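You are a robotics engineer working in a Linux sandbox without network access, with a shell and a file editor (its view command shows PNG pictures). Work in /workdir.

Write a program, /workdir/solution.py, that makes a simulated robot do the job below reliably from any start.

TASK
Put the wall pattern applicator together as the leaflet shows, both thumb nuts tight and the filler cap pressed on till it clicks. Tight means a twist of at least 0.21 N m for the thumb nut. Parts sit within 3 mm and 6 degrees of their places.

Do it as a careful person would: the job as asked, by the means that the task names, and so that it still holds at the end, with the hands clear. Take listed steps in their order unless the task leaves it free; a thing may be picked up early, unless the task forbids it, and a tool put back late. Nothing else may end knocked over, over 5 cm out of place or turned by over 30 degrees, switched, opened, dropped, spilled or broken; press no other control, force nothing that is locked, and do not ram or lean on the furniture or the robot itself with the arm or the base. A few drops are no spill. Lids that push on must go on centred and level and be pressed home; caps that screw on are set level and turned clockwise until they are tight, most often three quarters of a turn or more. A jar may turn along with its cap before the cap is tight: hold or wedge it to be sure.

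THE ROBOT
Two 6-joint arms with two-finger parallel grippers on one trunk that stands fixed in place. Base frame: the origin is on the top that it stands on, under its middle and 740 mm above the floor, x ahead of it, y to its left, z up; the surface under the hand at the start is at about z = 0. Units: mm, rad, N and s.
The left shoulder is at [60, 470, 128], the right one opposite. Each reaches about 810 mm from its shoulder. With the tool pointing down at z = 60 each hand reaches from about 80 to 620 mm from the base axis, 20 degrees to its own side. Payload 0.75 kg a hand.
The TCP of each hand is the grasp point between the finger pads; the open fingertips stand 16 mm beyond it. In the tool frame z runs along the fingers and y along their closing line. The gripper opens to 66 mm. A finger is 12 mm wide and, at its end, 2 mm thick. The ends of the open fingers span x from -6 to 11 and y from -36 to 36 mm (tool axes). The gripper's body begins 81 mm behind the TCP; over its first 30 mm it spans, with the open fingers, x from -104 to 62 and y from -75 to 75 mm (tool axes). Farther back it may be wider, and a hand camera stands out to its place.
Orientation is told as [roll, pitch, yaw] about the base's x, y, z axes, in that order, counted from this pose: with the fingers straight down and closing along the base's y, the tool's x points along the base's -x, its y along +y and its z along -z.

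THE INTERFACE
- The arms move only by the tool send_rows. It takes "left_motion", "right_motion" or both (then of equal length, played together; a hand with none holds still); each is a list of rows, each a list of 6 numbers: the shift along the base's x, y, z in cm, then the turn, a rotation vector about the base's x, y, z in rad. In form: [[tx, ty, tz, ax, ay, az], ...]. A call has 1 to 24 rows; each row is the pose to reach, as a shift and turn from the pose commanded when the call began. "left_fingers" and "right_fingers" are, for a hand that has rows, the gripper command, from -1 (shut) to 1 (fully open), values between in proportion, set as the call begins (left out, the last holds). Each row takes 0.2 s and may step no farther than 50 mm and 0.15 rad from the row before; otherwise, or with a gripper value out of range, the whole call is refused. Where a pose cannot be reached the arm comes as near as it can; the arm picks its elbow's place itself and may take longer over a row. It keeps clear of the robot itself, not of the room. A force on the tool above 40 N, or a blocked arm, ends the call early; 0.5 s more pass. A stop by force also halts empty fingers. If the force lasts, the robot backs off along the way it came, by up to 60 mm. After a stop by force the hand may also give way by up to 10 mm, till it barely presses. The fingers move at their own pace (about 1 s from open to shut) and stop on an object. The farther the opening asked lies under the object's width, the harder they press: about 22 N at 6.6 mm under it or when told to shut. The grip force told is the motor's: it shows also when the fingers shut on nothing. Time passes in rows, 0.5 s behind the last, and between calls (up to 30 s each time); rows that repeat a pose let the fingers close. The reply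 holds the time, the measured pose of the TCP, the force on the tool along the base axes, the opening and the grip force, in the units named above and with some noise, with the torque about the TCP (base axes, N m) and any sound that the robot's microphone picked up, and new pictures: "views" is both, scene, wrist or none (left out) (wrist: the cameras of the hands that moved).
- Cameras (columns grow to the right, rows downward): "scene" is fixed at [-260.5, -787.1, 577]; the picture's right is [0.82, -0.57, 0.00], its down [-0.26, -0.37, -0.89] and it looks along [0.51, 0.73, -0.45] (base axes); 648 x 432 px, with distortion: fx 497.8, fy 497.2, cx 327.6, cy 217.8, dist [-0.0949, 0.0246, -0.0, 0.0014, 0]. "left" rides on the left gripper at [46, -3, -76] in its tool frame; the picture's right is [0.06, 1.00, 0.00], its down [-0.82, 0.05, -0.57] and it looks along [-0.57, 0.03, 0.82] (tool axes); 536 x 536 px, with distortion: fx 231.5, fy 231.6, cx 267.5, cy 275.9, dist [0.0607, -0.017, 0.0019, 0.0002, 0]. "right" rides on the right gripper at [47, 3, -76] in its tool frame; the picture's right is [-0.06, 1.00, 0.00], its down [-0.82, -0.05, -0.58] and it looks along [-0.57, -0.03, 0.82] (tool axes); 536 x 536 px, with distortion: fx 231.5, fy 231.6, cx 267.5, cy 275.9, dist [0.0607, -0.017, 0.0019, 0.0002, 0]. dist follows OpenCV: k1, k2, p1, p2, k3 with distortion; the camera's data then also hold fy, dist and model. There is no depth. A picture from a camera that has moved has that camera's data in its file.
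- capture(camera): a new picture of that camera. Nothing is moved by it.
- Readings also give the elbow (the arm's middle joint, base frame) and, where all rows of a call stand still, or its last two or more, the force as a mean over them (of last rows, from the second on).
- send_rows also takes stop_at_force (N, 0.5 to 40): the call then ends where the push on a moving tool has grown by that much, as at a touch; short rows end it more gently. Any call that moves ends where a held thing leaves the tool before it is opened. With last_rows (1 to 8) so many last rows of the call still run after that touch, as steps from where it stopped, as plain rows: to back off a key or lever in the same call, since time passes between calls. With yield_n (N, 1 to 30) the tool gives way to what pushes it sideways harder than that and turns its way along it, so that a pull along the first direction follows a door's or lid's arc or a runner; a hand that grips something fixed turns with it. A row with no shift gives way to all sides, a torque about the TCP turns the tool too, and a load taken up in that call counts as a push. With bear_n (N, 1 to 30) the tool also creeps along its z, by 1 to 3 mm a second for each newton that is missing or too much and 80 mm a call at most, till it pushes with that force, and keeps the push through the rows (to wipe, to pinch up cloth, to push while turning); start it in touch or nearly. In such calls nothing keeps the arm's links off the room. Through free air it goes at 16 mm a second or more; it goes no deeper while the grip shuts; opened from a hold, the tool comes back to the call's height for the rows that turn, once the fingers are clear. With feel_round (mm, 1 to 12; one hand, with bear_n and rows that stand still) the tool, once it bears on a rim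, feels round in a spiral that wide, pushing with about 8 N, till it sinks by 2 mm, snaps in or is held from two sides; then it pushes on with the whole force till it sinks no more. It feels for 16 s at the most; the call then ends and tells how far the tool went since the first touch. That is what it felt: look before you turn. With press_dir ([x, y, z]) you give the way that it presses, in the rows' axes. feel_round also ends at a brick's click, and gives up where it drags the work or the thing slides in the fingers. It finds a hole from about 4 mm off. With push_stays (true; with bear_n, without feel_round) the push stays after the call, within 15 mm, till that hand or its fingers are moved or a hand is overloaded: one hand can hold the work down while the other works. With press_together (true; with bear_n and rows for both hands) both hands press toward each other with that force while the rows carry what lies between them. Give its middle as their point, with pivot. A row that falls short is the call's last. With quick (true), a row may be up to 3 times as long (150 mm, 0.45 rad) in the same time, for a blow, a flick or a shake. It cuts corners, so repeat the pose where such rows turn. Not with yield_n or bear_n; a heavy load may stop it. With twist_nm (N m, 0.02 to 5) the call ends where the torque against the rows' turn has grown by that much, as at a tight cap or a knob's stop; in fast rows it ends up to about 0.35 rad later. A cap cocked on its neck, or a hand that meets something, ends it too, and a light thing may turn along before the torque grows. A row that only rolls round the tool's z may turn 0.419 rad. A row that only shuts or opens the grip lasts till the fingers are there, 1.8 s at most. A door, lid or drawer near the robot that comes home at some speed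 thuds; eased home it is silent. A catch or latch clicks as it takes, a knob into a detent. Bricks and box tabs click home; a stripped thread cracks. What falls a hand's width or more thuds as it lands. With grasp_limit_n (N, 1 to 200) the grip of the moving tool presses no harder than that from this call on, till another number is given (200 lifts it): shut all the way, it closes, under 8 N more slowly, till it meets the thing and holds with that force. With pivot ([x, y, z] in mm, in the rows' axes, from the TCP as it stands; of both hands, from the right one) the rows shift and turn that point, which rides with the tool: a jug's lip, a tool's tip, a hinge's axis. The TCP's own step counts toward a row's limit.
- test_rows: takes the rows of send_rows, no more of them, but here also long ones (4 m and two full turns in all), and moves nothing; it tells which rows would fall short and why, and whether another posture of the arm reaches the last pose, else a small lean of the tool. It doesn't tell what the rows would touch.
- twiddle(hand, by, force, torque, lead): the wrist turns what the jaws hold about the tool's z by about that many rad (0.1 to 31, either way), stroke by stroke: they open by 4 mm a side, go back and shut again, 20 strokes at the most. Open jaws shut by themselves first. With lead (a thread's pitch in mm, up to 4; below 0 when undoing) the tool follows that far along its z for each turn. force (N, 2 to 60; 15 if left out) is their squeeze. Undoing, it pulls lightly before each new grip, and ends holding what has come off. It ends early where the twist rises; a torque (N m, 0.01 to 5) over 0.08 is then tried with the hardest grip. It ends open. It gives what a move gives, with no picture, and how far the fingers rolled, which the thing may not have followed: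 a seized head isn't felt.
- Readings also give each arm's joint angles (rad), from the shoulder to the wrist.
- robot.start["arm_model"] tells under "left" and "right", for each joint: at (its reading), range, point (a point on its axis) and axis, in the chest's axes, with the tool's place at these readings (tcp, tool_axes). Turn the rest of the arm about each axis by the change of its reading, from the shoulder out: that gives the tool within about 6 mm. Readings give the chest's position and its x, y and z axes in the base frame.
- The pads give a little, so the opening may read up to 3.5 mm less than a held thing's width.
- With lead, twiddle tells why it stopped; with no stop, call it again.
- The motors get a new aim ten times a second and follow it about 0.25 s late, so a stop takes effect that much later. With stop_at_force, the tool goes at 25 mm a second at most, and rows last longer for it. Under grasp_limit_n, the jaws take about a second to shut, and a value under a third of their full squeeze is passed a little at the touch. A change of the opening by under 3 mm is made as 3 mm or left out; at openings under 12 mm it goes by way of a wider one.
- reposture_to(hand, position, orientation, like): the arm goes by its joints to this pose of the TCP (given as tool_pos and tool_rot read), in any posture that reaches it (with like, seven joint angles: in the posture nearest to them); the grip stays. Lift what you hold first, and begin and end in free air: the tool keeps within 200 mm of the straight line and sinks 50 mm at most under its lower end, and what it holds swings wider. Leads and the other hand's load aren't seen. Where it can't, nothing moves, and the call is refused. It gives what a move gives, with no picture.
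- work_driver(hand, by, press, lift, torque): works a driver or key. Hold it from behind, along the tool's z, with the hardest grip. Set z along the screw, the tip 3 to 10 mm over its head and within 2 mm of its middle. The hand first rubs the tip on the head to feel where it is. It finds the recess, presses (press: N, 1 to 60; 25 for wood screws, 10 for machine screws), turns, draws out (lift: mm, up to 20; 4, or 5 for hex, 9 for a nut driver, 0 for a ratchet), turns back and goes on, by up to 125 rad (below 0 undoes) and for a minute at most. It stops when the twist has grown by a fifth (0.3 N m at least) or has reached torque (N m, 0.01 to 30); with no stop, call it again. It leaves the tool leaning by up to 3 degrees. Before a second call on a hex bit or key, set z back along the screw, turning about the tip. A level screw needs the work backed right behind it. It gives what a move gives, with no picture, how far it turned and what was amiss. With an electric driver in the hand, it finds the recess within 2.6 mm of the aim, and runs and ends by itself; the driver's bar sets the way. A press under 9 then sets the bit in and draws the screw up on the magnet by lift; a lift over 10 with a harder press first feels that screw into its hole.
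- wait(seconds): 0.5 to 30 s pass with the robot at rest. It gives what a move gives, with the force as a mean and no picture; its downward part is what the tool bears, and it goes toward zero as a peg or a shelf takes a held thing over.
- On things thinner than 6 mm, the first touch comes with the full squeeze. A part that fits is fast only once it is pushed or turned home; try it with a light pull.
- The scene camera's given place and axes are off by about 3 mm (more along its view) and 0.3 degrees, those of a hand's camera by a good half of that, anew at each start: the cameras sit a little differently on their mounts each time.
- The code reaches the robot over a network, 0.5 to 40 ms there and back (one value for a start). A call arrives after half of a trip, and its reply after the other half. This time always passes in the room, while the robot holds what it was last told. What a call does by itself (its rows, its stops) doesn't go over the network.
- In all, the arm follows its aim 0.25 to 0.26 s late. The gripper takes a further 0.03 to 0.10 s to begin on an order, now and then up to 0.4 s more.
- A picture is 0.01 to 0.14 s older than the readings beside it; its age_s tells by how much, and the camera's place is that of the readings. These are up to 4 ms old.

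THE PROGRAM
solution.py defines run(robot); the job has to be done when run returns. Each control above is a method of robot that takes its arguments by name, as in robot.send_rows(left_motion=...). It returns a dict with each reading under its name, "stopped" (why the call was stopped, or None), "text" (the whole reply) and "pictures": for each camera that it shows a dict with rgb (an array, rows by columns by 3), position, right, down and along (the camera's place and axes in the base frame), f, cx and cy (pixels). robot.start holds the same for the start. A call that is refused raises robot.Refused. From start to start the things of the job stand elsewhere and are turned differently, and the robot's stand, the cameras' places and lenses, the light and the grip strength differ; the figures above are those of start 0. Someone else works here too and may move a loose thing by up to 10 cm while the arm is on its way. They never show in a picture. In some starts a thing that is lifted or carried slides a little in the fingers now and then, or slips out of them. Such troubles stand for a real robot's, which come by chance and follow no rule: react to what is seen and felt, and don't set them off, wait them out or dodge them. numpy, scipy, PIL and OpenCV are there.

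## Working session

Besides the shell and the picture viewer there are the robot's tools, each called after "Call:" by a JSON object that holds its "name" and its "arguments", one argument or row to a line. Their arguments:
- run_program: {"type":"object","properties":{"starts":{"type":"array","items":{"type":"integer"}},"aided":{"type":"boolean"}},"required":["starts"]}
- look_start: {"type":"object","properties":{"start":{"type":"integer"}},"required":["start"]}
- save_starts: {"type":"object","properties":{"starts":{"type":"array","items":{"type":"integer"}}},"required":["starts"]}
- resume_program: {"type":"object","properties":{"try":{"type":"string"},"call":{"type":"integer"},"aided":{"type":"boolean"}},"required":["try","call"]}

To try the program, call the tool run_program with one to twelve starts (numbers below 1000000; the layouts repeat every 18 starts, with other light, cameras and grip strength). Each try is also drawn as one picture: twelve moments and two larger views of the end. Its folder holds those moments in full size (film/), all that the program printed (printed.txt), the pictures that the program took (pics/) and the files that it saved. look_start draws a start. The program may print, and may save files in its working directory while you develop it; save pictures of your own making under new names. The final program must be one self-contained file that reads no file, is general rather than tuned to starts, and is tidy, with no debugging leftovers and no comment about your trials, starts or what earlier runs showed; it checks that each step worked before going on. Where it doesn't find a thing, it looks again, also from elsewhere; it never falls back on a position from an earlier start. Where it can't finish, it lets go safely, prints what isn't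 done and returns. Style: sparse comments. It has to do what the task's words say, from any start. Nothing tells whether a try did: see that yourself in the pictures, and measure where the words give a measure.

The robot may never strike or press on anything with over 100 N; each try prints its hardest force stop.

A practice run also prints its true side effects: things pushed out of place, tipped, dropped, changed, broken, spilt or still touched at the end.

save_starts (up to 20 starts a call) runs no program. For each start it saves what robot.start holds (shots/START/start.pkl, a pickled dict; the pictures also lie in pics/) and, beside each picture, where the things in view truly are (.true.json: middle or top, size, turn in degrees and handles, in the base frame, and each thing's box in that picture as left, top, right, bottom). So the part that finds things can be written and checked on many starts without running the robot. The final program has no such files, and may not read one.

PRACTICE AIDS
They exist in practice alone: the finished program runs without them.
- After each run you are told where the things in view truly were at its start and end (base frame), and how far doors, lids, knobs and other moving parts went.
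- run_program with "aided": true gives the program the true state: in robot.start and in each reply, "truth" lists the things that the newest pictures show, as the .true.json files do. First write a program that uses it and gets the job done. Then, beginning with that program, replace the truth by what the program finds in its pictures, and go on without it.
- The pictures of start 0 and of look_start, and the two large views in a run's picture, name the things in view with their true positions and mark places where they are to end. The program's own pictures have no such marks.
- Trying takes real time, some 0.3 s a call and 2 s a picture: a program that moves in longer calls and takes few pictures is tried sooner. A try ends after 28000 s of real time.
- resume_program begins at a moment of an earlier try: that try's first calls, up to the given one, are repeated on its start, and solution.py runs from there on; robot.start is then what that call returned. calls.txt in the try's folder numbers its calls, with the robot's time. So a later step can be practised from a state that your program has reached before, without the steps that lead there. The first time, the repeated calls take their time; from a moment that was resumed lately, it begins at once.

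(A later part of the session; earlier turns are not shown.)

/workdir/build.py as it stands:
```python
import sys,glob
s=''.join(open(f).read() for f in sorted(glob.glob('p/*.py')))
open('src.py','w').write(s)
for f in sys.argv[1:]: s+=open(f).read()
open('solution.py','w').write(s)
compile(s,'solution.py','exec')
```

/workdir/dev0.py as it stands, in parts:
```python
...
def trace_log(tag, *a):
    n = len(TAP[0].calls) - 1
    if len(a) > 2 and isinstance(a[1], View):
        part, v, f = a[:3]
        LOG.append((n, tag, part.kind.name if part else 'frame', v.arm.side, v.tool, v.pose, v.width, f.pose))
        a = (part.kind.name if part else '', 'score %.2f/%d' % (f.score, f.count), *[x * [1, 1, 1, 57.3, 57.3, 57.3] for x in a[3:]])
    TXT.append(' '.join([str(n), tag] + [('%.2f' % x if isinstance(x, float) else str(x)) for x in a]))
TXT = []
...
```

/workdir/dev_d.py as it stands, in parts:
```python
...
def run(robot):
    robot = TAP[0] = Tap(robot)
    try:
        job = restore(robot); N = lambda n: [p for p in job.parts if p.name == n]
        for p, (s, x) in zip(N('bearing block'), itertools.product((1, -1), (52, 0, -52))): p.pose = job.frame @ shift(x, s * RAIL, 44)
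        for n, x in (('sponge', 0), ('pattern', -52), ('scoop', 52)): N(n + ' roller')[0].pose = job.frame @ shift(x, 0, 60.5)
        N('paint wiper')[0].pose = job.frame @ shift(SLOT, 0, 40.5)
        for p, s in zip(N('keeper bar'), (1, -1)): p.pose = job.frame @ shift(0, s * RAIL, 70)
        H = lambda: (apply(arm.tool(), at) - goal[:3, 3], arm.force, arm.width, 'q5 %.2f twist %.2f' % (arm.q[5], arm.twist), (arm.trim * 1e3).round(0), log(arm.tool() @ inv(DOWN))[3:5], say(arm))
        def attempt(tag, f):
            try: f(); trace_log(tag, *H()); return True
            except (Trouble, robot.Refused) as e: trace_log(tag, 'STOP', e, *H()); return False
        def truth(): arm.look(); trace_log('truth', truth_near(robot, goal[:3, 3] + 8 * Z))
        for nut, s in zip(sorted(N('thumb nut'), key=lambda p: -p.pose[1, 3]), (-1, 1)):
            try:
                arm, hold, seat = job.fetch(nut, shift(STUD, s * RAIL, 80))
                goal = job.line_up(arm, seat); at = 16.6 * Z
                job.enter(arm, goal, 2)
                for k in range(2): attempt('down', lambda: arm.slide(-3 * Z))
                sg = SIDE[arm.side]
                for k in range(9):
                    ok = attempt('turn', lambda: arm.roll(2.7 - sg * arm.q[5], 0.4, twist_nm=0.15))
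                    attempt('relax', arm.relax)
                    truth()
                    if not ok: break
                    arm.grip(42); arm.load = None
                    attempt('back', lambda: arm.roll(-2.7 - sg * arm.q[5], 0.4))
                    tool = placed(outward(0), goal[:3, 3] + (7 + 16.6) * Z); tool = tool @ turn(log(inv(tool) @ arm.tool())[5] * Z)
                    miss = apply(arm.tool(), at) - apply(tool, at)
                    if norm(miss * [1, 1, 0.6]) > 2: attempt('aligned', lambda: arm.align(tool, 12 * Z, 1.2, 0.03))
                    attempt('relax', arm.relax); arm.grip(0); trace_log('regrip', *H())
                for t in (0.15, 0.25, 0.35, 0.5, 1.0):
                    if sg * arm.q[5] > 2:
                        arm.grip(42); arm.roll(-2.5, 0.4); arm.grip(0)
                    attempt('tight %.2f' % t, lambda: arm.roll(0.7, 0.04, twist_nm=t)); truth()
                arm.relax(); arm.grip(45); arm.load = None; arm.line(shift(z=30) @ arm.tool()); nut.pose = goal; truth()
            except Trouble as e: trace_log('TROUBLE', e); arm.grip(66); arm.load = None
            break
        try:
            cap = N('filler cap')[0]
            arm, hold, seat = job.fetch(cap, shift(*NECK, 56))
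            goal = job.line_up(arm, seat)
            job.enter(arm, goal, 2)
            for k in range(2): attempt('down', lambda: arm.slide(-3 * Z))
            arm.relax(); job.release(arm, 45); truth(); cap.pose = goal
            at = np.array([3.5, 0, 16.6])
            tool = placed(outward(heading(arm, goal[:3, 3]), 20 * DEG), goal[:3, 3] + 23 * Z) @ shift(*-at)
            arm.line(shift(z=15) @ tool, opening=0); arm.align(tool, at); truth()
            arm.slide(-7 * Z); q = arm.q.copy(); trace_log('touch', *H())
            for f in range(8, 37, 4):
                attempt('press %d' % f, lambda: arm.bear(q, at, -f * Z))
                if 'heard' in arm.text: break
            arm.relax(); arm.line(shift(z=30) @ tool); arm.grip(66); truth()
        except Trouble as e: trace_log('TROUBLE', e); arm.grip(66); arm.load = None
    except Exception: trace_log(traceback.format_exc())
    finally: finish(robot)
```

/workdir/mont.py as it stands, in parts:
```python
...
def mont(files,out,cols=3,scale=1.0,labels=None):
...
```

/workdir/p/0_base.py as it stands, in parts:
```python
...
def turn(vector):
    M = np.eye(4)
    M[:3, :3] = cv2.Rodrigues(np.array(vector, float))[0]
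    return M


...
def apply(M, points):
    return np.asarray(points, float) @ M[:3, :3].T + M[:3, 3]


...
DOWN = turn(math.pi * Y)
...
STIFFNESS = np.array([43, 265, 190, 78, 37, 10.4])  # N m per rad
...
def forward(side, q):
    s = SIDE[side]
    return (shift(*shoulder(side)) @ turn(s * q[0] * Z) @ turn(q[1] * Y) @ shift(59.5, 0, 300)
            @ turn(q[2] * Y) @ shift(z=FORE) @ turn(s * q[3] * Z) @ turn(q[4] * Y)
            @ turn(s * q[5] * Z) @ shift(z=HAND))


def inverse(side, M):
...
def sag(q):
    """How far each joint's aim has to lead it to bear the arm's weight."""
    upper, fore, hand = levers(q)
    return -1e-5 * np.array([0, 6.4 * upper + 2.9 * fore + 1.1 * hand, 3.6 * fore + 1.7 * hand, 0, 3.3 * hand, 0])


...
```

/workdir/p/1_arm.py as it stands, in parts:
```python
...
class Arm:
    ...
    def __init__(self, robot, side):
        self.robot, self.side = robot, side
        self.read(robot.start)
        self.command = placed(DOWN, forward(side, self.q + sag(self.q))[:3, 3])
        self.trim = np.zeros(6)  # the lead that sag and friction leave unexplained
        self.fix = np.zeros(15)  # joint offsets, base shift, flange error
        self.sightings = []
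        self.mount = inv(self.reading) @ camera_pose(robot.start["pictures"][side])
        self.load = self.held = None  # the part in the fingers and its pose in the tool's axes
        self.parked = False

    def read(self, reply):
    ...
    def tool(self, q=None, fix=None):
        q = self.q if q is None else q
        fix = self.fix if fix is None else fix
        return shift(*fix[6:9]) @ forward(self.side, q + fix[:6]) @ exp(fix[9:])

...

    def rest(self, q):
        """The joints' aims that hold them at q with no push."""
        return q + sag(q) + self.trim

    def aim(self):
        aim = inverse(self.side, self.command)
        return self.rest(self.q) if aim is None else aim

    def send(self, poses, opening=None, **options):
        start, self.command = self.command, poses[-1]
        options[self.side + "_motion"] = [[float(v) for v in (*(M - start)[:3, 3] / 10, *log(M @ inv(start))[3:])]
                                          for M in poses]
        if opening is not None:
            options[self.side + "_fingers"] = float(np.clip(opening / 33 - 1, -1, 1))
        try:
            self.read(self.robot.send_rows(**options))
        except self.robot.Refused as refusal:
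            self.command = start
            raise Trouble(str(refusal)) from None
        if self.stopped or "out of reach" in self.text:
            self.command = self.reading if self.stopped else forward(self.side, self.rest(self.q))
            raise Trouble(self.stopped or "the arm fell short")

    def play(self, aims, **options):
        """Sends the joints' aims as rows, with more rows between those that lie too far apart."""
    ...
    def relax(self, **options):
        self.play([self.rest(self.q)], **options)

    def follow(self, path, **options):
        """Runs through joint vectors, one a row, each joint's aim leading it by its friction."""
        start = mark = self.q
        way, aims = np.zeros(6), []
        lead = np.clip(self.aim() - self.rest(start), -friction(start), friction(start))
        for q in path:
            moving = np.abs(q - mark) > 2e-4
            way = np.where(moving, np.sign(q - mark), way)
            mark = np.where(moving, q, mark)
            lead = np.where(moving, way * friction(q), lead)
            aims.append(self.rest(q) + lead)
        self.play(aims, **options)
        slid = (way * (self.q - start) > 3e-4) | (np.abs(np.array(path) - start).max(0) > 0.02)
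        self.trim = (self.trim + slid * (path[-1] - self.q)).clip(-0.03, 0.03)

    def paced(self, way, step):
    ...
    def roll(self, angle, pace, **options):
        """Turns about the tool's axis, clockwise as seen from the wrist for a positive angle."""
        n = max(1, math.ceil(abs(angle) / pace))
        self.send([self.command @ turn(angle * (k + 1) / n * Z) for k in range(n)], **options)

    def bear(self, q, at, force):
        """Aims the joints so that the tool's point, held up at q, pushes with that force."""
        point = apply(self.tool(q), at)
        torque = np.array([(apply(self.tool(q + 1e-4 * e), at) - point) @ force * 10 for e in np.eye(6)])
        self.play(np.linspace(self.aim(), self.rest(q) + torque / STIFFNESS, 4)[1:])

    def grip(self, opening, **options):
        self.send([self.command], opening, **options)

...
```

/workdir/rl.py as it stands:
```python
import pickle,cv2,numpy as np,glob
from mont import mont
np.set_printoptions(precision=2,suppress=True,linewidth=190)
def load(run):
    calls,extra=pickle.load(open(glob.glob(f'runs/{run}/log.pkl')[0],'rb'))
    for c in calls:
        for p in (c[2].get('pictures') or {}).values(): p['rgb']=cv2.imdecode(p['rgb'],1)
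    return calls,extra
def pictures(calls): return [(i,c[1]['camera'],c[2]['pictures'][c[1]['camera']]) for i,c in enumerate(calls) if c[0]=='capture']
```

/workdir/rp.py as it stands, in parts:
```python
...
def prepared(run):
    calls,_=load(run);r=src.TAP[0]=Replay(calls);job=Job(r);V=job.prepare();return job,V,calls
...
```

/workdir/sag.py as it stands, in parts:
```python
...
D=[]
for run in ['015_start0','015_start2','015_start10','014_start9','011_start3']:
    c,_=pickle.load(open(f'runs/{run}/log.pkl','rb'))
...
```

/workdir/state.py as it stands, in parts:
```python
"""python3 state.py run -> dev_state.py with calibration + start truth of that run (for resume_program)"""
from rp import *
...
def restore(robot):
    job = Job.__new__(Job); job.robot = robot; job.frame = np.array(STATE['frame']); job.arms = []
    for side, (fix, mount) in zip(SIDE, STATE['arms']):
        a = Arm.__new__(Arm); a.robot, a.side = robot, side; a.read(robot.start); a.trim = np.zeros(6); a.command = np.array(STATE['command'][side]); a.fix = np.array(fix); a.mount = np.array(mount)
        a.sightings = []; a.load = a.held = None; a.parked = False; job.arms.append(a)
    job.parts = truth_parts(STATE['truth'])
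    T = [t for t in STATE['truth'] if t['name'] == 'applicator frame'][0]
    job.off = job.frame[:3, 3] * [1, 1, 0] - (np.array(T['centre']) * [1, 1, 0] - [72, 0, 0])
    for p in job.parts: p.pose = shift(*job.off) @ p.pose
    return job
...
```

```bash
cd /workdir; cat runs/020_start0/log.txt
```

```text
0 plan thumb nut True right 0.00 0.00 [286.16 -29.85  80.  ]
6 pick thumb nut score 0.93/133 [-0.45  0.79  0.29  0.    0.    0.  ]
11 gripped 26.90 22.20 [ 0.71  0.54 -0.06 -0.    0.   -0.01]
13 load thumb nut score 0.82/44 [-0.16 -0.02 -0.05 -0.    0.24  0.  ]
13 frame  score 0.96/111 [ 1.47  0.1  -0.85  0.   -0.17  0.01]
18 aligned [-0.41 -0.17  1.27] [-0.81  0.29 -0.24]
19 entered [ 0.19  0.21  8.84 -1.03  0.17 -0.17] [0.  1.1 0.9]
20 down [-1.12 -1.33  9.73] [-0.5  0.9 -0.2] 26.50 q5 0.09 twist -0.03 [  3. -10.  15.  -0. -15.   1.] [ 0.01 -0.02] ['t: 911.3']
21 down [-1.24 -1.26  8.65] [-1.2  0.2  8. ] 26.50 q5 0.09 twist -0.02 [  3. -10.  15.  -0. -15.   1.] [ 0.01 -0.02] ['t: 912.6']
22 turn [-0.21  2.38  8.12] [1.2 4.6 4.8] 26.50 q5 2.68 twist 0.06 [  3. -10.  15.  -0. -15.   1.] [0.04 0.01] ['t: 914.5']
23 relax [-0.06  2.47  8.3 ] [2.2 1.  1.3] 26.50 q5 2.69 twist -0.08 [  3. -10.  15.  -0. -15.   1.] [0.05 0.01] ['t: 915.2']
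24 truth ('thumb nut', [289.0, -28.0, 93.0], -103.0, 0)
26 back [0.19 2.3  8.11] [ 0.6 -0.8 -0.6] 42.50 q5 -2.69 twist -0.02 [  3. -10.  15.  -0. -15.   1.] [0.05 0.04] ['t: 919.5']
29 aligned [ 0.22 -0.18  9.02] [-1.5  0.4  1.5] 42.50 q5 -2.69 twist -0.02 [  3. -10.  15.  -0. -15.   1.] [0.02 0.02] ['t: 927.0']
30 relax [1.89 0.85 6.8 ] [2.5 3.8 0.3] 42.50 q5 -2.69 twist 0.06 [  3. -10.  15.  -0. -15.   1.] [0.03 0.02] ['t: 927.7']
31 regrip [1.46 1.42 6.75] [3.  4.3 0.3] 26.50 q5 -2.69 twist 0.02 [  3. -10.  15.  -0. -15.   1.] [0.03 0.03] ['t: 928.6']
32 turn [-0.28  1.96  6.79] [1.3 3.9 0.7] 26.50 q5 2.69 twist 0.06 [  3. -10.  15.  -0. -15.   1.] [0.03 0.  ] ['t: 931.9']
33 relax [-0.23  2.05  6.77] [1.  1.6 2.8] 26.50 q5 2.69 twist -0.05 [  3. -10.  15.  -0. -15.   1.] [0.04 0.01] ['t: 932.6']
34 truth ('thumb nut', [288.0, -28.0, 93.0], -47.0, 0)
36 back [0.33 2.66 6.94] [0.8 2.7 0.4] 42.50 q5 -2.69 twist -0.02 [  3. -10.  15.  -0. -15.   1.] [0.05 0.03] ['t: 937.0']
39 aligned [ 0.77 -0.09  8.59] [-0.3  0.5  1.4] 42.50 q5 -2.69 twist -0.03 [  3. -10.  15.  -0. -15.   1.] [0.02 0.01] ['t: 944.5']
40 relax [2.07 0.84 6.48] [2.8 3.6 0.5] 42.50 q5 -2.69 twist -0.00 [  3. -10.  15.  -0. -15.   1.] [0.03 0.01] ['t: 945.2']
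41 regrip [1.61 1.48 6.43] [2.  2.  0.1] 26.90 q5 -2.69 twist 0.08 [  3. -10.  15.  -0. -15.   1.] [0.03 0.02] ['t: 946.4']
42 turn [-0.15  3.03  5.81] [ 2.7  5.4 -0.5] 26.50 q5 2.69 twist 0.09 [  3. -10.  15.  -0. -15.   1.] [0.03 0.  ] ['t: 949.7']
43 relax [-0.14  3.24  5.77] [1.1 1.4 3. ] 26.50 q5 2.69 twist -0.09 [  3. -10.  15.  -0. -15.   1.] [0.04 0.01] ['t: 950.4']
44 truth ('thumb nut', [288.0, -28.0, 92.0], 10.0, 0)
46 back [0.35 2.11 5.33] [-0.6 -1.  -0.7] 42.50 q5 -2.69 twist 0.00 [  3. -10.  15.  -0. -15.   1.] [0.04 0.02] ['t: 954.6']
49 aligned [-0.05  0.79  9.24] [-0.1  0.3  0.9] 42.50 q5 -2.69 twist -0.00 [  3. -10.  15.  -0. -15.   1.] [0.02 0.01] ['t: 962.2']
50 relax [1.97 2.47 8.7 ] [2.2 3.  0.2] 42.50 q5 -2.68 twist 0.05 [  3. -10.  15.  -0. -15.   1.] [0.03 0.02] ['t: 962.9']
51 regrip [1.32 1.63 7.71] [2.6 2.5 1.2] 26.90 q5 -2.69 twist 0.03 [  3. -10.  15.  -0. -15.   1.] [0.03 0.02] ['t: 964.0']
52 turn [-0.33  4.13  7.37] [2.7 4.3 0.2] 26.20 q5 2.69 twist 0.06 [  3. -10.  15.  -0. -15.   1.] [0.04 0.01] ['t: 967.4']
53 relax [-0.25  4.48  7.27] [0.4 0.4 1.2] 26.20 q5 2.70 twist -0.03 [  3. -10.  15.  -0. -15.   1.] [0.04 0.  ] ['t: 968.1']
54 truth ('thumb nut', [288.0, -28.0, 91.0], 63.0, 0)
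56 back [-0.26  4.27  6.04] [0.1 0.5 0. ] 42.20 q5 -2.69 twist -0.02 [  3. -10.  15.  -0. -15.   1.] [0.05 0.03] ['t: 972.4']
59 aligned [-0.09  0.99  9.46] [-1.  -0.1  1. ] 42.20 q5 -2.69 twist -0.05 [  3. -10.  15.  -0. -15.   1.] [0.02 0.01] ['t: 979.9']
60 relax [1.75 2.74 9.14] [1.2 3.3 0.3] 42.20 q5 -2.69 twist -0.01 [  3. -10.  15.  -0. -15.   1.] [0.04 0.02] ['t: 980.6']
61 regrip [1.16 1.61 9.13] [2.4 1.8 1.7] 26.50 q5 -2.70 twist 0.02 [  3. -10.  15.  -0. -15.   1.] [0.03 0.02] ['t: 981.7']
62 turn [-0.56  3.69  8.31] [2.5 3.  2.7] 26.50 q5 2.69 twist 0.08 [  3. -10.  15.  -0. -15.   1.] [0.04 0.  ] ['t: 985.0']
63 relax [-0.54  3.78  8.28] [0.6 1.  2.4] 26.50 q5 2.70 twist 0.01 [  3. -10.  15.  -0. -15.   1.] [0.04 0.  ] ['t: 985.8']
64 truth ('thumb nut', [289.0, -27.0, 90.0], 112.0, 0)
66 back [0.35 3.87 7.98] [ 0.8  0.2 -0.6] 41.50 q5 -2.69 twist 0.02 [  3. -10.  15.  -0. -15.   1.] [0.05 0.03] ['t: 990.0']
69 aligned [ 0.22 -0.28  9.72] [0.1 0.7 0.9] 41.50 q5 -2.70 twist 0.01 [  3. -10.  15.  -0. -15.   1.] [0.02 0.02] ['t: 997.5']
70 relax [2.02 1.25 8.9 ] [ 2.1  2.8 -0.7] 41.50 q5 -2.70 twist 0.05 [  3. -10.  15.  -0. -15.   1.] [0.03 0.02] ['t: 998.2']
71 regrip [0.77 1.57 6.97] [1.9 3.6 0. ] 26.50 q5 -2.70 twist 0.01 [  3. -10.  15.  -0. -15.   1.] [0.03 0.02] ['t: 999.4']
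72 turn [-0.29  1.72  7.  ] [ 1.1  1.1 -0.8] 26.50 q5 2.69 twist 0.07 [  3. -10.  15.  -0. -15.   1.] [0.03 0.  ] ['t: 1002.7']
73 relax [-0.27  1.81  6.97] [-0.3  1.8  3.8] 26.50 q5 2.69 twist -0.00 [  3. -10.  15.  -0. -15.   1.] [0.04 0.01] ['t: 1003.4']
74 truth ('thumb nut', [288.0, -27.0, 89.0], 165.0, 0)
76 back [0.73 2.31 6.96] [0.9 2.2 0.3] 42.50 q5 -2.69 twist -0.03 [  3. -10.  15.  -0. -15.   1.] [0.04 0.03] ['t: 1007.6']
79 aligned [ 0.49 -0.06  9.25] [0.1 0.9 0.5] 42.50 q5 -2.70 twist -0.02 [  3. -10.  15.  -0. -15.   1.] [0.01 0.01] ['t: 1015.2']
80 relax [2.08 0.65 6.84] [ 2.   2.7 -0.1] 42.50 q5 -2.69 twist 0.03 [  3. -10.  15.  -0. -15.   1.] [0.03 0.02] ['t: 1015.9']
81 regrip [1.36 1.18 6.71] [2.  3.4 0.7] 26.90 q5 -2.69 twist 0.03 [  3. -10.  15.  -0. -15.   1.] [0.03 0.02] ['t: 1016.8']
82 turn [0.26 2.52 6.58] [1.2 3.2 1.3] 26.50 q5 2.69 twist 0.04 [  3. -10.  15.  -0. -15.   1.] [0.03 0.01] ['t: 1020.1']
83 relax [0.24 2.58 6.55] [0.  0.1 3.2] 26.50 q5 2.69 twist -0.07 [  3. -10.  15.  -0. -15.   1.] [0.03 0.01] ['t: 1020.8']
84 truth ('thumb nut', [289.0, -27.0, 88.0], -139.0, 0)
86 back [1.04 3.07 5.55] [ 0.3 -0.7 -1. ] 42.50 q5 -2.70 twist 0.01 [  3. -10.  15.  -0. -15.   1.] [0.04 0.03] ['t: 1025.2']
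89 aligned [ 0.28  0.75 10.12] [-0.1 -0.1  1.1] 42.50 q5 -2.70 twist -0.01 [  3. -10.  15.  -0. -15.   1.] [0.02 0.02] ['t: 1032.7']
90 relax [1.48 1.76 8.21] [ 2.1  3.2 -0.5] 42.50 q5 -2.69 twist 0.03 [  3. -10.  15.  -0. -15.   1.] [0.03 0.02] ['t: 1033.4']
91 regrip [1.64 1.78 8.19] [1.8 3.3 0.7] 26.90 q5 -2.69 twist 0.05 [  3. -10.  15.  -0. -15.   1.] [0.03 0.02] ['t: 1034.5']
92 turn STOP stopped in row 11 (right hand): the torque grew by the amount asked; the commanded pose is now the measured one [-1.91  1.21  7.72] [-0.6 -0.1  1.8] 26.90 q5 1.01 twist -0.21 [  3. -10.  15.  -0. -15.   1.] [ 0.02 -0.02] ['t: 1037.3', 'stopped in row 11 (right hand): the torque grew by the amount asked; the commanded pose is now the measured one']
93 relax [-1.78  1.29  7.9 ] [ 0.6  2.  -3.1] 26.50 q5 1.00 twist -0.08 [  3. -10.  15.  -0. -15.   1.] [ 0.02 -0.02] ['t: 1038.0']
94 truth ('thumb nut', [289.0, -26.0, 88.0], 22.0, 0)
95 tight 0.15 STOP stopped in row 4 (right hand): the torque grew by the amount asked; the commanded pose is now the measured one [-0.86  1.48  7.85] [1.  0.2 0.3] 26.50 q5 1.06 twist -0.14 [  3. -10.  15.  -0. -15.   1.] [ 0.02 -0.02] ['t: 1039.3', 'stopped in row 4 (right hand): the torque grew by the amount asked; the commanded pose is now the measured one']
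96 truth ('thumb nut', [289.0, -26.0, 88.0], 22.0, 0)
97 tight 0.25 STOP stopped in row 3 (right hand): the torque grew by the amount asked; the commanded pose is now the measured one [-0.96  1.48  7.84] [-1.2 -0.3  0.6] 26.50 q5 1.12 twist -0.06 [  3. -10.  15.  -0. -15.   1.] [ 0.02 -0.02] ['t: 1040.5', 'stopped in row 3 (right hand): the torque grew by the amount asked; the commanded pose is now the measured one']
98 truth ('thumb nut', [289.0, -26.0, 88.0], 21.0, 0)
99 tight 0.35 STOP stopped in row 15 (right hand): the held thing left the tool; the commanded pose is now the measured one [-15.6    7.61   8.85] [-0.6 -0.5  1. ] 0.00 q5 1.70 twist -0.04 [  3. -10.  15.  -0. -15.   1.] [ 0.02 -0.01] ['t: 1046.0', 'stopped in row 15 (right hand): the held thing left the tool; the commanded pose is now the measured one']
100 truth ('thumb nut', [290.0, -26.0, 88.0], 18.0, 0)
101 tight 0.50 [-16.8    6.56  10.03] [-1.2 -2.8 -0.1] 0.00 q5 2.39 twist 0.02 [  3. -10.  15.  -0. -15.   1.] [ 0.02 -0.02] ['t: 1050.1']
102 truth ('thumb nut', [290.0, -26.0, 88.0], 18.0, 0)
106 tight 1.00 [ -8.8  -13.02   9.9 ] [ -7.1 -21.5  11.2] 0.00 q5 0.57 twist 0.02 [  3. -10.  15.  -0. -15.   1.] [-0.04  0.04] ['t: 1058.8']
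107 truth ('thumb nut', [290.0, -26.0, 88.0], 18.0, 0)
111 truth ('thumb nut', [290.0, -26.0, 88.0], 18.0, 0)
111 plan filler cap True right 3.12 1.00 [432.4   26.54  56.  ]
115 pick filler cap score 0.55/111 [-1.01 -0.56 -1.04  0.    0.    0.  ]
121 gripped 26.90 21.80 [-0.1  -0.22 -0.59 -0.   -0.   -0.  ]
123 slide? filler cap score 0.84/37 [ 1.14 -0.05 -1.18 -0.    3.8  -0.01]
123 load filler cap score 0.73/37 [ 0.62 -0.04  0.36  0.    0.48 -0.  ]
123 frame  score 0.90/78 [ 0.2   0.51 -0.21 -0.01  0.04 -0.08]
130 aligned [ 0.37 -0.33 -0.57] [-0.53  0.08  0.16]
131 entered [ 0.34 -0.59  4.92 -0.48  0.13  0.23] [2.5 4.1 0.5]
132 down [ 4.97 -0.36 11.2 ] [1.7 2.4 1.5] 26.90 q5 1.20 twist 0.01 [  5.  10.   6. -20.  -5.  30.] [-0.01 -0.53] ['t: 1103.1']
133 down [ 4.96 -0.33  8.79] [1.  2.7 0. ] 26.90 q5 1.21 twist 0.01 [  5.  10.   6. -20.  -5.  30.] [-0.01 -0.53] ['t: 1104.4']
137 truth ('filler cap', [435.0, 31.0, 66.0], -75.0, 0)
145 truth ('filler cap', [435.0, 30.0, 66.0], -77.0, 0)
146 touch [ 0.45  0.89 19.  ] [1.4 2.1 3.9] 0.00 q5 0.02 twist -0.04 [  7. -18.  30. -26. -30.  21.] [ 0.17 -0.32] ['t: 1127.1']
147 press 8 [-2.58 -2.98 20.29] [-2.5 -4.9 -0.4] 0.00 q5 0.02 twist 0.01 [  7. -18.  30. -26. -30.  21.] [ 0.15 -0.3 ] ['t: 1128.3']
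148 press 12 [-3.67 -4.16 18.53] [-1.8 -2.7  2.1] 0.00 q5 0.02 twist 0.01 [  7. -18.  30. -26. -30.  21.] [ 0.15 -0.29] ['t: 1129.4']
149 press 16 [-3.89 -4.39 17.94] [0.9 0.1 9.1] 0.00 q5 0.02 twist -0.02 [  7. -18.  30. -26. -30.  21.] [ 0.15 -0.28] ['t: 1130.5']
150 press 20 [-4.54 -4.88 17.42] [ 0.6  1.4 12.7] 0.00 q5 0.02 twist 0.00 [  7. -18.  30. -26. -30.  21.] [ 0.15 -0.28] ['t: 1131.8']
151 press 24 [-4.64 -5.45 17.35] [ 1.3  1.9 16.1] 0.00 q5 0.02 twist -0.04 [  7. -18.  30. -26. -30.  21.] [ 0.15 -0.28] ['t: 1133.0']
152 press 28 [-5.12 -6.21 17.38] [ 1.   3.  17.4] 0.00 q5 0.02 twist 0.00 [  7. -18.  30. -26. -30.  21.] [ 0.15 -0.28] ['t: 1134.1']
153 press 32 [-5.16 -6.09 17.26] [ 4.9  6.5 23.7] 0.00 q5 0.02 twist 0.02 [  7. -18.  30. -26. -30.  21.] [ 0.15 -0.28] ['t: 1135.2']
154 press 36 [-6.73 -7.72 16.39] [ 2.1  4.2 23.6] 0.00 q5 0.02 twist 0.06 [  7. -18.  30. -26. -30.  21.] [ 0.14 -0.27] ['t: 1136.5']
158 truth ('filler cap', [435.0, 30.0, 66.0], -77.0, 0)
```

```bash
cd /workdir
python3 - <<'E'
s=open('p/1_arm.py').read()
s=s.replace("""        self.trim = np.zeros(6)  # the lead that sag and friction leave unexplained
""","""        self.checks = 2  # how many moves have borne out the commanded pose
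""")
i=s.index('    def rest(');j=s.index('    def send(')
s=s[:i]+'''    def aim(self):
        aim = inverse(self.side, self.command)
        return self.q + sag(self.q) if aim is None else aim

'''+s[j:]
s=s.replace("self.command = self.reading if self.stopped else forward(self.side, self.rest(self.q))","self.command, self.checks = self.reading, 0")
s=s.replace("self.play([self.rest(self.q)], **options)","self.play([self.q + sag(self.q)], **options)")
s=s.replace("self.aim() - self.rest(start)","self.aim() - start - sag(start)").replace("self.rest(q) + lead","q + sag(q) + lead")
s=s.replace("""        self.trim = (self.trim + slid * (path[-1] - self.q)).clip(-0.03, 0.03)
""","""        self.checks += slid.sum() / 6
        self.command = forward(self.side, aims[-1] + slid * (self.q - path[-1]) / min(max(self.checks, 1), 6))
""")
i=s.index('    def bear(');j=s.index('    def grip(')
s=s[:i]+'''    def spring(self, at, force):
        """The change of the joints' aims that makes this point of the tool push with that force."""
        point = apply(self.tool(), at)
        return np.array([(apply(self.tool(self.q + 1e-4 * e), at) - point) @ force * 10 for e in np.eye(6)]) / STIFFNESS

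'''+s[j:]
open('p/1_arm.py','w').write(s)
s=open('state.py').read().replace("a.trim = np.zeros(6)","a.checks = 2");open('state.py','w').write(s)
s=open('dev_d.py').read().replace("(arm.trim * 1e3).round(0)","((arm.aim() - arm.q - sag(arm.q)) * 1e3).round(0)")
i=s.index("                for k in range(9):");j=s.index("                arm.relax(); arm.grip(45); arm.load")
s=s[:i]+'''                for k in range(12):
                    ok = attempt('turn', lambda: arm.roll(2.7 - sg * arm.q[5], 0.4, twist_nm=0.15))
                    if not ok: break
                    if not k: arm.relax()
                    arm.grip(40); arm.load = None
                    arm.roll(-5.4, 0.4); arm.grip(0)
                truth()
                for rep in range(2):
                    arm.relax(); arm.grip(40); attempt('back', lambda: arm.roll(-0.5, 0.3)); arm.grip(0); trace_log('regrip', *H())
                    for t in range(12):
                        attempt('tight', lambda: arm.send([arm.command @ turn(0.015 * Z)] * 3))
                        TXT[-1] += ' %.3f' % arm.q[5]
                    truth()
'''+s[j:]
s=s.replace("attempt('press %d' % f, lambda: arm.bear(q, at, -f * Z))","attempt('press %d' % f, lambda: arm.play([arm.aim() + arm.spring(at, -4 * Z)] * 3))").replace("range(8, 37, 4)","range(8, 45, 4)")
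s=s.replace("if 'heard' in arm.text: break","if 'heard' in arm.text or arm.force[2] > 34: break")
open('dev_d.py','w').write(s)
E
python3 build.py; python3 state.py 015_start0 467 && python3 build.py dev0.py dev_state.py dev_d.py
```

```text
(no output)
```

Call:
{"name": "resume_program", "arguments": {
  "try": "015_start0",
  "call": 467,
  "aided": true
}}

```text
start 0: the program ran to its end; ended at 1088 s after 137 calls; force stops 1, the hardest at 41 N; side effects: none; picture: runs/021_start0/film.png
truly, at the start (base frame, mm): bearing block middle [219.0, -264.0, 13.0], turned 48.0 degrees; bearing block middle [549.0, -219.0, 13.0], turned -92.0 degrees; bearing block middle [115.0, -191.0, 13.0], turned -117.0 degrees; bearing block middle [62.0, -175.0, 13.0], turned -22.0 degrees; bearing block middle [322.0, -322.0, 13.0], turned -143.0 degrees; bearing block middle [384.0, -97.0, 13.0], turned -116.0 degrees; pattern roller middle [351.0, 375.0, 40.0], turned -90.0 degrees; sponge roller middle [441.0, 375.0, 40.0], turned -90.0 degrees; scoop roller middle [261.0, 375.0, 40.0], turned -90.0 degrees; keeper bar middle [436.0, -403.0, 5.0], turned 70.0 degrees; keeper bar middle [299.0, -157.0, 5.0], turned -165.0 degrees; paint wiper middle [461.0, -210.0, 28.0], turned -90.0 degrees; thumb nut middle [610.0, -180.0, 8.0], turned 58.0 degrees; thumb nut middle [135.0, 62.0, 8.0], turned 88.0 degrees; filler cap middle [584.0, -39.0, 8.0], turned -50.0 degrees; applicator frame middle [387.0, 80.0, 48.0], turned -90.0 degrees
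truly, at the end (base frame, mm): bearing block middle [314.0, -27.0, 57.0], turned -90.0 degrees; bearing block middle [366.0, -27.0, 57.0], turned -90.0 degrees; bearing block middle [315.0, 187.0, 57.0], turned 90.0 degrees; bearing block middle [262.0, -27.0, 57.0], turned -90.0 degrees; pattern roller middle [263.0, 80.0, 61.0], turned -90.0 degrees; sponge roller middle [314.0, 81.0, 61.0], turned -90.0 degrees; scoop roller middle [366.0, 84.0, 64.0], turned -90.0 degrees; keeper bar middle [315.0, -27.0, 75.0], turned 90.0 degrees; keeper bar middle [315.0, 187.0, 77.0], turned 92.0 degrees; paint wiper middle [402.0, 81.0, 63.0], turned -90.0 degrees; thumb nut middle [610.0, -180.0, 8.0], turned 58.0 degrees; thumb nut middle [288.0, -27.0, 88.0], turned 32.0 degrees; filler cap middle [435.0, 30.0, 66.0], turned -84.0 degrees; applicator frame middle [387.0, 80.0, 48.0], turned -90.0 degrees; applicator leaflet middle [624.0, 320.0, 133.0], turned -90.0 degrees
```

```bash
cd /workdir; cut -c1-200 runs/021_start0/log.txt
```

```text
0 plan thumb nut True right 0.00 0.00 [286.16 -29.85  80.  ]
6 pick thumb nut score 0.89/132 [-0.47  0.74  0.17  0.    0.    0.  ]
11 gripped 26.90 21.20 [-0.16  0.31  0.08 -0.01  0.   -0.01]
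13 slide? thumb nut score 0.75/44 [ 0.1  -0.02 -0.62  0.    0.61  0.  ]
13 load thumb nut score 0.77/44 [-0.18 -0.03 -0.1   0.    0.2   0.  ]
13 frame  score 0.92/113 [ 1.46  0.34 -1.27 -0.02 -0.16  0.09]
17 aligned [ 0.26 -0.09  1.89] [-0.45 -0.11  0.15]
18 entered [-0.25  0.39  8.79 -0.55 -0.12  0.26] [ 0.7  2.1 -0.1]
19 down [-0.14 -0.41 10.69] [0.3 2.6 0.1] 26.90 q5 0.08 twist 0.01 [-5.  1.  4.  3.  3. -7.] [ 0.01 -0.01] ['t: 909.1']
20 down [-0.39 -0.27  8.87] [ 0.5  2.  -0.4] 26.50 q5 0.07 twist -0.04 [-5.  4.  5.  1.  2. -4.] [ 0.01 -0.02] ['t: 910.4']
21 turn [0.04 0.74 8.34] [ 1.6  5.6 -3.5] 26.50 q5 2.69 twist 0.06 [-6.  3.  4.  1.  8. 10.] [0.02 0.01] ['t: 912.3']
26 turn [0.15 1.59 9.05] [-0.1  0.   0.3] 26.90 q5 2.69 twist 0.02 [-2.  1.  1.  4.  2.  8.] [0.03 0.01] ['t: 921.6']
30 turn [0.04 0.67 9.3 ] [ 0.5 -0.7  0.1] 27.20 q5 2.69 twist 0.07 [-2. -2.  6.  5. -8.  5.] [0.02 0.  ] ['t: 930.0']
34 turn [0.12 1.25 8.96] [0.7 2.3 0.3] 26.50 q5 2.69 twist 0.06 [-2. -0.  2.  3. -1.  5.] [0.02 0.01] ['t: 938.8']
38 turn [ 0.28 -0.85  8.9 ] [-1.8 -2.7  0.1] 26.50 q5 2.69 twist 0.07 [ 0.  2. -1.  3. -5.  7.] [0.02 0.01] ['t: 947.4']
42 turn [ 0.14 -0.24  9.71] [ 0.  -0.5 -0.3] 26.90 q5 2.69 twist 0.09 [-1.  1.  2.  5. -7.  6.] [0.02 0.  ] ['t: 956.1']
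46 turn [0.56 2.13 9.93] [ 0.8  0.5 -0.6] 27.20 q5 2.69 twist 0.04 [-2.  1.  4.  4.  1. 10.] [0.03 0.01] ['t: 964.6']
50 turn STOP stopped in row 11 (right hand): the torque grew by the amount asked; the commanded pose is now the measured one [ 1.26  1.27 10.36] [-0.9  0.1  0.1] 26.90 q5 0.89 twist -0.08 [ 0. 21. 11.
51 truth ('thumb nut', [289.0, -27.0, 88.0], 32.0, 0)
54 back [-0.33  4.73 17.62] [ 0.7  1.8 -1. ] 39.40 q5 0.39 twist -0.03 [  0.   8.  11. -15.  -4.   8.] [ 0.04 -0.02] ['t: 975.3']
55 regrip [-1.08  4.4  18.31] [-1.  -0.7 -0.9] 0.00 q5 0.38 twist -0.03 [  0.   9.  12. -17.  -8.  12.] [ 0.04 -0.02] ['t: 976.6']
56 tight [-0.56  4.71 18.52] [-0.5 -0.7 -1.4] 0.00 q5 0.39 twist 0.05 [  1.   7.  15. -17.  -9.  16.] [ 0.04 -0.02] ['t: 977.7'] 0.393
57 tight [-0.76  4.59 18.82] [-1.4 -0.4 -2. ] 0.00 q5 0.40 twist 0.06 [  1.   7.  16. -17. -12.  23.] [ 0.04 -0.02] ['t: 978.8'] 0.401
58 tight [-1.05  4.53 19.31] [-0.2 -0.8 -0.5] 0.00 q5 0.42 twist 0.04 [  0.  10.  14. -17. -10.  21.] [ 0.04 -0.02] ['t: 979.9'] 0.418
59 tight [ 0.23  3.99 19.35] [-0.5 -0.7 -0.7] 0.00 q5 0.44 twist -0.01 [  1.   9.  15. -12. -11.  16.] [ 0.04 -0.02] ['t: 981.0'] 0.438
60 tight [ 0.01  4.21 19.54] [-0.3 -0.8 -0.5] 0.00 q5 0.45 twist 0.05 [  1.   9.  15. -14. -11.  22.] [ 0.04 -0.02] ['t: 982.1'] 0.447
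61 tight [-0.    4.33 19.72] [-0.5 -0.5 -0.2] 0.00 q5 0.46 twist 0.02 [  1.  10.  15. -15. -10.  19.] [ 0.04 -0.02] ['t: 983.2'] 0.465
62 tight [-0.14  4.54 19.7 ] [-0.5  0.  -1.3] 0.00 q5 0.47 twist 0.02 [  2.   9.  16. -17. -11.  27.] [ 0.04 -0.02] ['t: 984.4'] 0.472
63 tight [ 0.88  4.12 20.06] [ 0.6 -1.  -1.4] 0.00 q5 0.50 twist -0.00 [  1.  10.  17. -11. -11.  13.] [ 0.04 -0.02] ['t: 985.5'] 0.501
64 tight [ 0.77  4.35 20.24] [ 0.5 -0.2 -0.4] 0.00 q5 0.51 twist 0.04 [  1.  10.  16. -12.  -9.  19.] [ 0.04 -0.02] ['t: 986.6'] 0.511
65 tight [ 0.74  4.9  20.41] [ 0.1  0.4 -1.1] 0.00 q5 0.52 twist 0.05 [  2.  10.  16. -14.  -8.  25.] [ 0.04 -0.02] ['t: 987.7'] 0.519
66 tight [ 1.03  5.67 20.47] [ 1.5  0.6 -0.2] 0.00 q5 0.54 twist 0.04 [  2.  11.  16. -15.  -4.  22.] [ 0.05 -0.03] ['t: 988.8'] 0.537
67 tight [ 1.93  5.36 20.11] [ 2.2  3.7 -0.1] 0.00 q5 0.55 twist 0.03 [  2.  11.  15. -10.  -1.  19.] [ 0.04 -0.03] ['t: 989.9'] 0.555
68 truth ('thumb nut', [288.0, -27.0, 88.0], 32.0, 0)
71 back [-1.11  7.88 25.68] [-1.2 -0.4 -1.6] 40.10 q5 0.04 twist 0.01 [  1.   5.  10. -21.  -9.  17.] [ 0.06 -0.04] ['t: 993.0']
72 regrip [-0.57  7.49 26.06] [-0.4 -0.8 -1.2] 0.00 q5 0.03 twist -0.04 [  3.   5.  10. -23. -10.  22.] [ 0.06 -0.03] ['t: 994.1']
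73 tight [-0.39  7.71 26.44] [ 0.2 -0.2 -1. ] 0.00 q5 0.04 twist 0.02 [  4.   5.  12. -25. -11.  31.] [ 0.06 -0.03] ['t: 995.2'] 0.039
74 tight [-0.13  8.04 29.54] [ 0.9 -0.7 -0.9] 0.00 q5 0.06 twist 0.04 [  4.   6.  21. -24. -20.  25.] [ 0.06 -0.03] ['t: 996.3'] 0.060
75 tight [ 0.43  7.61 29.68] [ 0.1  0.3 -1.8] 0.00 q5 0.08 twist 0.03 [  4.   6.  22. -20. -21.  22.] [ 0.06 -0.03] ['t: 997.5'] 0.078
76 tight [ 0.52  8.05 29.86] [ 0.3 -0.9 -0.5] 0.00 q5 0.09 twist 0.04 [  4.   6.  23. -21. -20.  29.] [ 0.06 -0.04] ['t: 998.6'] 0.086
77 tight [ 0.73  8.38 30.05] [-0.2 -0.1 -0.5] 0.00 q5 0.11 twist 0.02 [  4.   6.  23. -21. -19.  25.] [ 0.06 -0.04] ['t: 999.7'] 0.105
78 tight [ 0.85  8.47 30.26] [-0.2 -0.1 -0.4] 0.00 q5 0.12 twist 0.02 [  4.   5.  26. -20. -21.  23.] [ 0.06 -0.04] ['t: 1000.8'] 0.122
79 tight [ 1.16  9.14 30.33] [ 0.5 -0.2  0.2] 0.00 q5 0.13 twist 0.04 [  4.   5.  25. -21. -17.  29.] [ 0.06 -0.04] ['t: 1001.9'] 0.130
80 tight [ 1.76  9.82 30.4 ] [ 1.2  1.9 -0.6] 0.00 q5 0.15 twist -0.00 [  5.   6.  24. -22. -12.  28.] [ 0.07 -0.04] ['t: 1003.0'] 0.147
81 tight [ 1.16  9.15 30.33] [ 0.2 -0.1 -1.7] 0.00 q5 0.17 twist 0.05 [  4.   6.  25. -21. -16.  23.] [ 0.06 -0.04] ['t: 1004.1'] 0.167
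82 tight [ 2.    9.37 30.53] [-0.1  1.9  0. ] 0.00 q5 0.18 twist -0.01 [  5.   5.  26. -19. -15.  25.] [ 0.06 -0.04] ['t: 1005.2'] 0.180
83 tight [ 1.91  9.52 30.62] [1.6 1.8 0. ] 0.00 q5 0.20 twist 0.02 [  4.   7.  23. -20. -11.  24.] [ 0.07 -0.04] ['t: 1006.4'] 0.196
84 tight [ 1.24  8.63 30.63] [-1.4 -0.6 -0.3] 0.00 q5 0.20 twist 0.02 [  5.   6.  24. -22. -18.  31.] [ 0.06 -0.03] ['t: 1007.5'] 0.204
85 truth ('thumb nut', [288.0, -27.0, 88.0], 32.0, 0)
89 truth ('thumb nut', [288.0, -27.0, 88.0], 32.0, 0)
89 plan filler cap True right 3.12 1.00 [432.4   26.54  56.  ]
93 pick filler cap score 0.62/110 [-0.64 -0.93 -1.78  0.    0.    0.  ]
100 gripped 27.20 22.00 [ 0.09  0.63 -0.54 -0.   -0.    0.  ]
102 slide? filler cap score 0.84/37 [ 0.79 -0.02 -2.13 -0.01  3.69  0.  ]
102 load filler cap score 0.84/37 [ 0.79 -0.02 -2.13 -0.01  3.69  0.  ]
102 frame  score 0.88/69 [ 1.09 -0.47 -0.6  -0.02  0.01  0.03]
107 aligned [ 0.07 -0.21  0.13] [0.4  0.3  0.69]
108 entered [ 0.   -0.01  7.74  0.54  0.17  0.76] [1.4 4.9 0.9]
109 down [ 5.93  0.11 13.69] [0.6 3.7 2.1] 27.20 q5 1.27 twist 0.04 [ -5.  -5.  16. -10.  -8.   8.] [ 0.01 -0.59] ['t: 1049.4']
110 down [ 5.86  0.2  13.6 ] [-0.9  2.   1.8] 27.20 q5 1.27 twist 0.03 [ -6.   1.  14. -10.  -7.   8.] [ 0.02 -0.59] ['t: 1050.8']
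114 truth ('filler cap', [434.0, 29.0, 66.0], -84.0, 0)
122 truth ('filler cap', [435.0, 30.0, 66.0], -84.0, 0)
123 touch [ 0.89 -0.03 18.92] [0.4 0.6 7. ] 0.00 q5 0.02 twist -0.02 [-2.  9. 13.  3. -2. -3.] [ 0.17 -0.34] ['t: 1073.5']
124 press 8 [-0.22 -1.1  18.84] [-0.6 -1.8  7.7] 0.00 q5 0.02 twist 0.02 [-3. 23. 13.  4.  6. -4.] [ 0.17 -0.33] ['t: 1074.6']
125 press 12 [-0.12 -1.44 18.36] [ 1.4  2.9 11.1] 0.00 q5 0.02 twist -0.01 [-3. 31. 22.  5. 12. -4.] [ 0.17 -0.33] ['t: 1075.7']
126 press 16 [-0.31 -2.11 18.04] [ 1.9  1.2 13.1] 0.00 q5 0.02 twist -0.02 [-1. 39. 33.  1. 13. -3.] [ 0.17 -0.33] ['t: 1076.8']
127 press 20 [-0.3  -2.07 17.94] [ 4.3  6.7 17.2] 0.00 q5 0.02 twist -0.01 [-1. 50. 37.  1. 25. -2.] [ 0.17 -0.33] ['t: 1077.9']
128 press 24 [-0.97 -1.83 17.9 ] [ 4.2  5.9 19.1] 0.00 q5 0.02 twist -0.02 [-1. 60. 43. -3. 34. -2.] [ 0.17 -0.33] ['t: 1079.0']
129 press 28 [-0.96 -1.95 17.81] [ 6.   8.8 24.5] 0.00 q5 0.02 twist -0.04 [-1. 70. 50. -3. 42.  2.] [ 0.17 -0.33] ['t: 1080.2']
130 press 32 [-0.96 -1.95 17.71] [ 7.9 11.7 28.7] 0.00 q5 0.02 twist 0.05 [-1. 79. 58. -3. 50.  2.] [ 0.17 -0.33] ['t: 1081.3']
131 press 36 [-1.06 -1.85 17.71] [12.  16.5 33.8] 0.00 q5 0.02 twist 0.04 [-1. 88. 66. -3. 58.  2.] [ 0.17 -0.33] ['t: 1082.4']
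132 press 40 STOP stopped in row 3 (right hand): the force on the tool passed its limit at 41 N (the readings are from after the stop); the commanded pose is now the measured one [-0.83 -2.21 19.3 ] [
133 press 44 [-2.2  -3.72 18.84] [-2.1 -2.8  2.4] 0.00 q5 0.02 twist -0.01 [-0. 34. 22. -0. -2. -1.] [ 0.17 -0.32] ['t: 1084.6', 'stops so far: 1, the hardest at 41 N']
137 truth ('filler cap', [435.0, 30.0, 66.0], -84.0, 0)
```

```bash
cd /workdir
sed -i 's/self.command, self.checks = self.reading, 0/self.command, self.checks = forward(self.side, self.q + sag(self.q)), 1/' p/1_arm.py; python3 build.py
cat > z.py <<'E'
from rp import *
import pickle
for run in ['015_start0','015_start2','015_start10','014_start9','011_start3']:
    try:
        job,V,calls=prepared(run)
    except Exception as e: print(run,'fail',repr(e));continue
    for a in job.arms: a.robot=None
    job.robot=None
    pickle.dump((job,V,calls[0][2]['truth']),open(f'v/{run}.pkl','wb'));print(run,len(V))
    if run=='014_start9': mont([v.rgb[:400,:,::-1] for v in V[:14]+V[14:16]],'v/a.png',4,labels=[str(i) for i in range(16)])
E
python3 z.py; python3 -c "
import cv2;im=cv2.imread('/workdir/v/a.png');print(im.shape)"
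```

```text
015_start0 28
015_start2 28
015_start10 28
014_start9 28
011_start3 28
(1600, 2144, 3)
```

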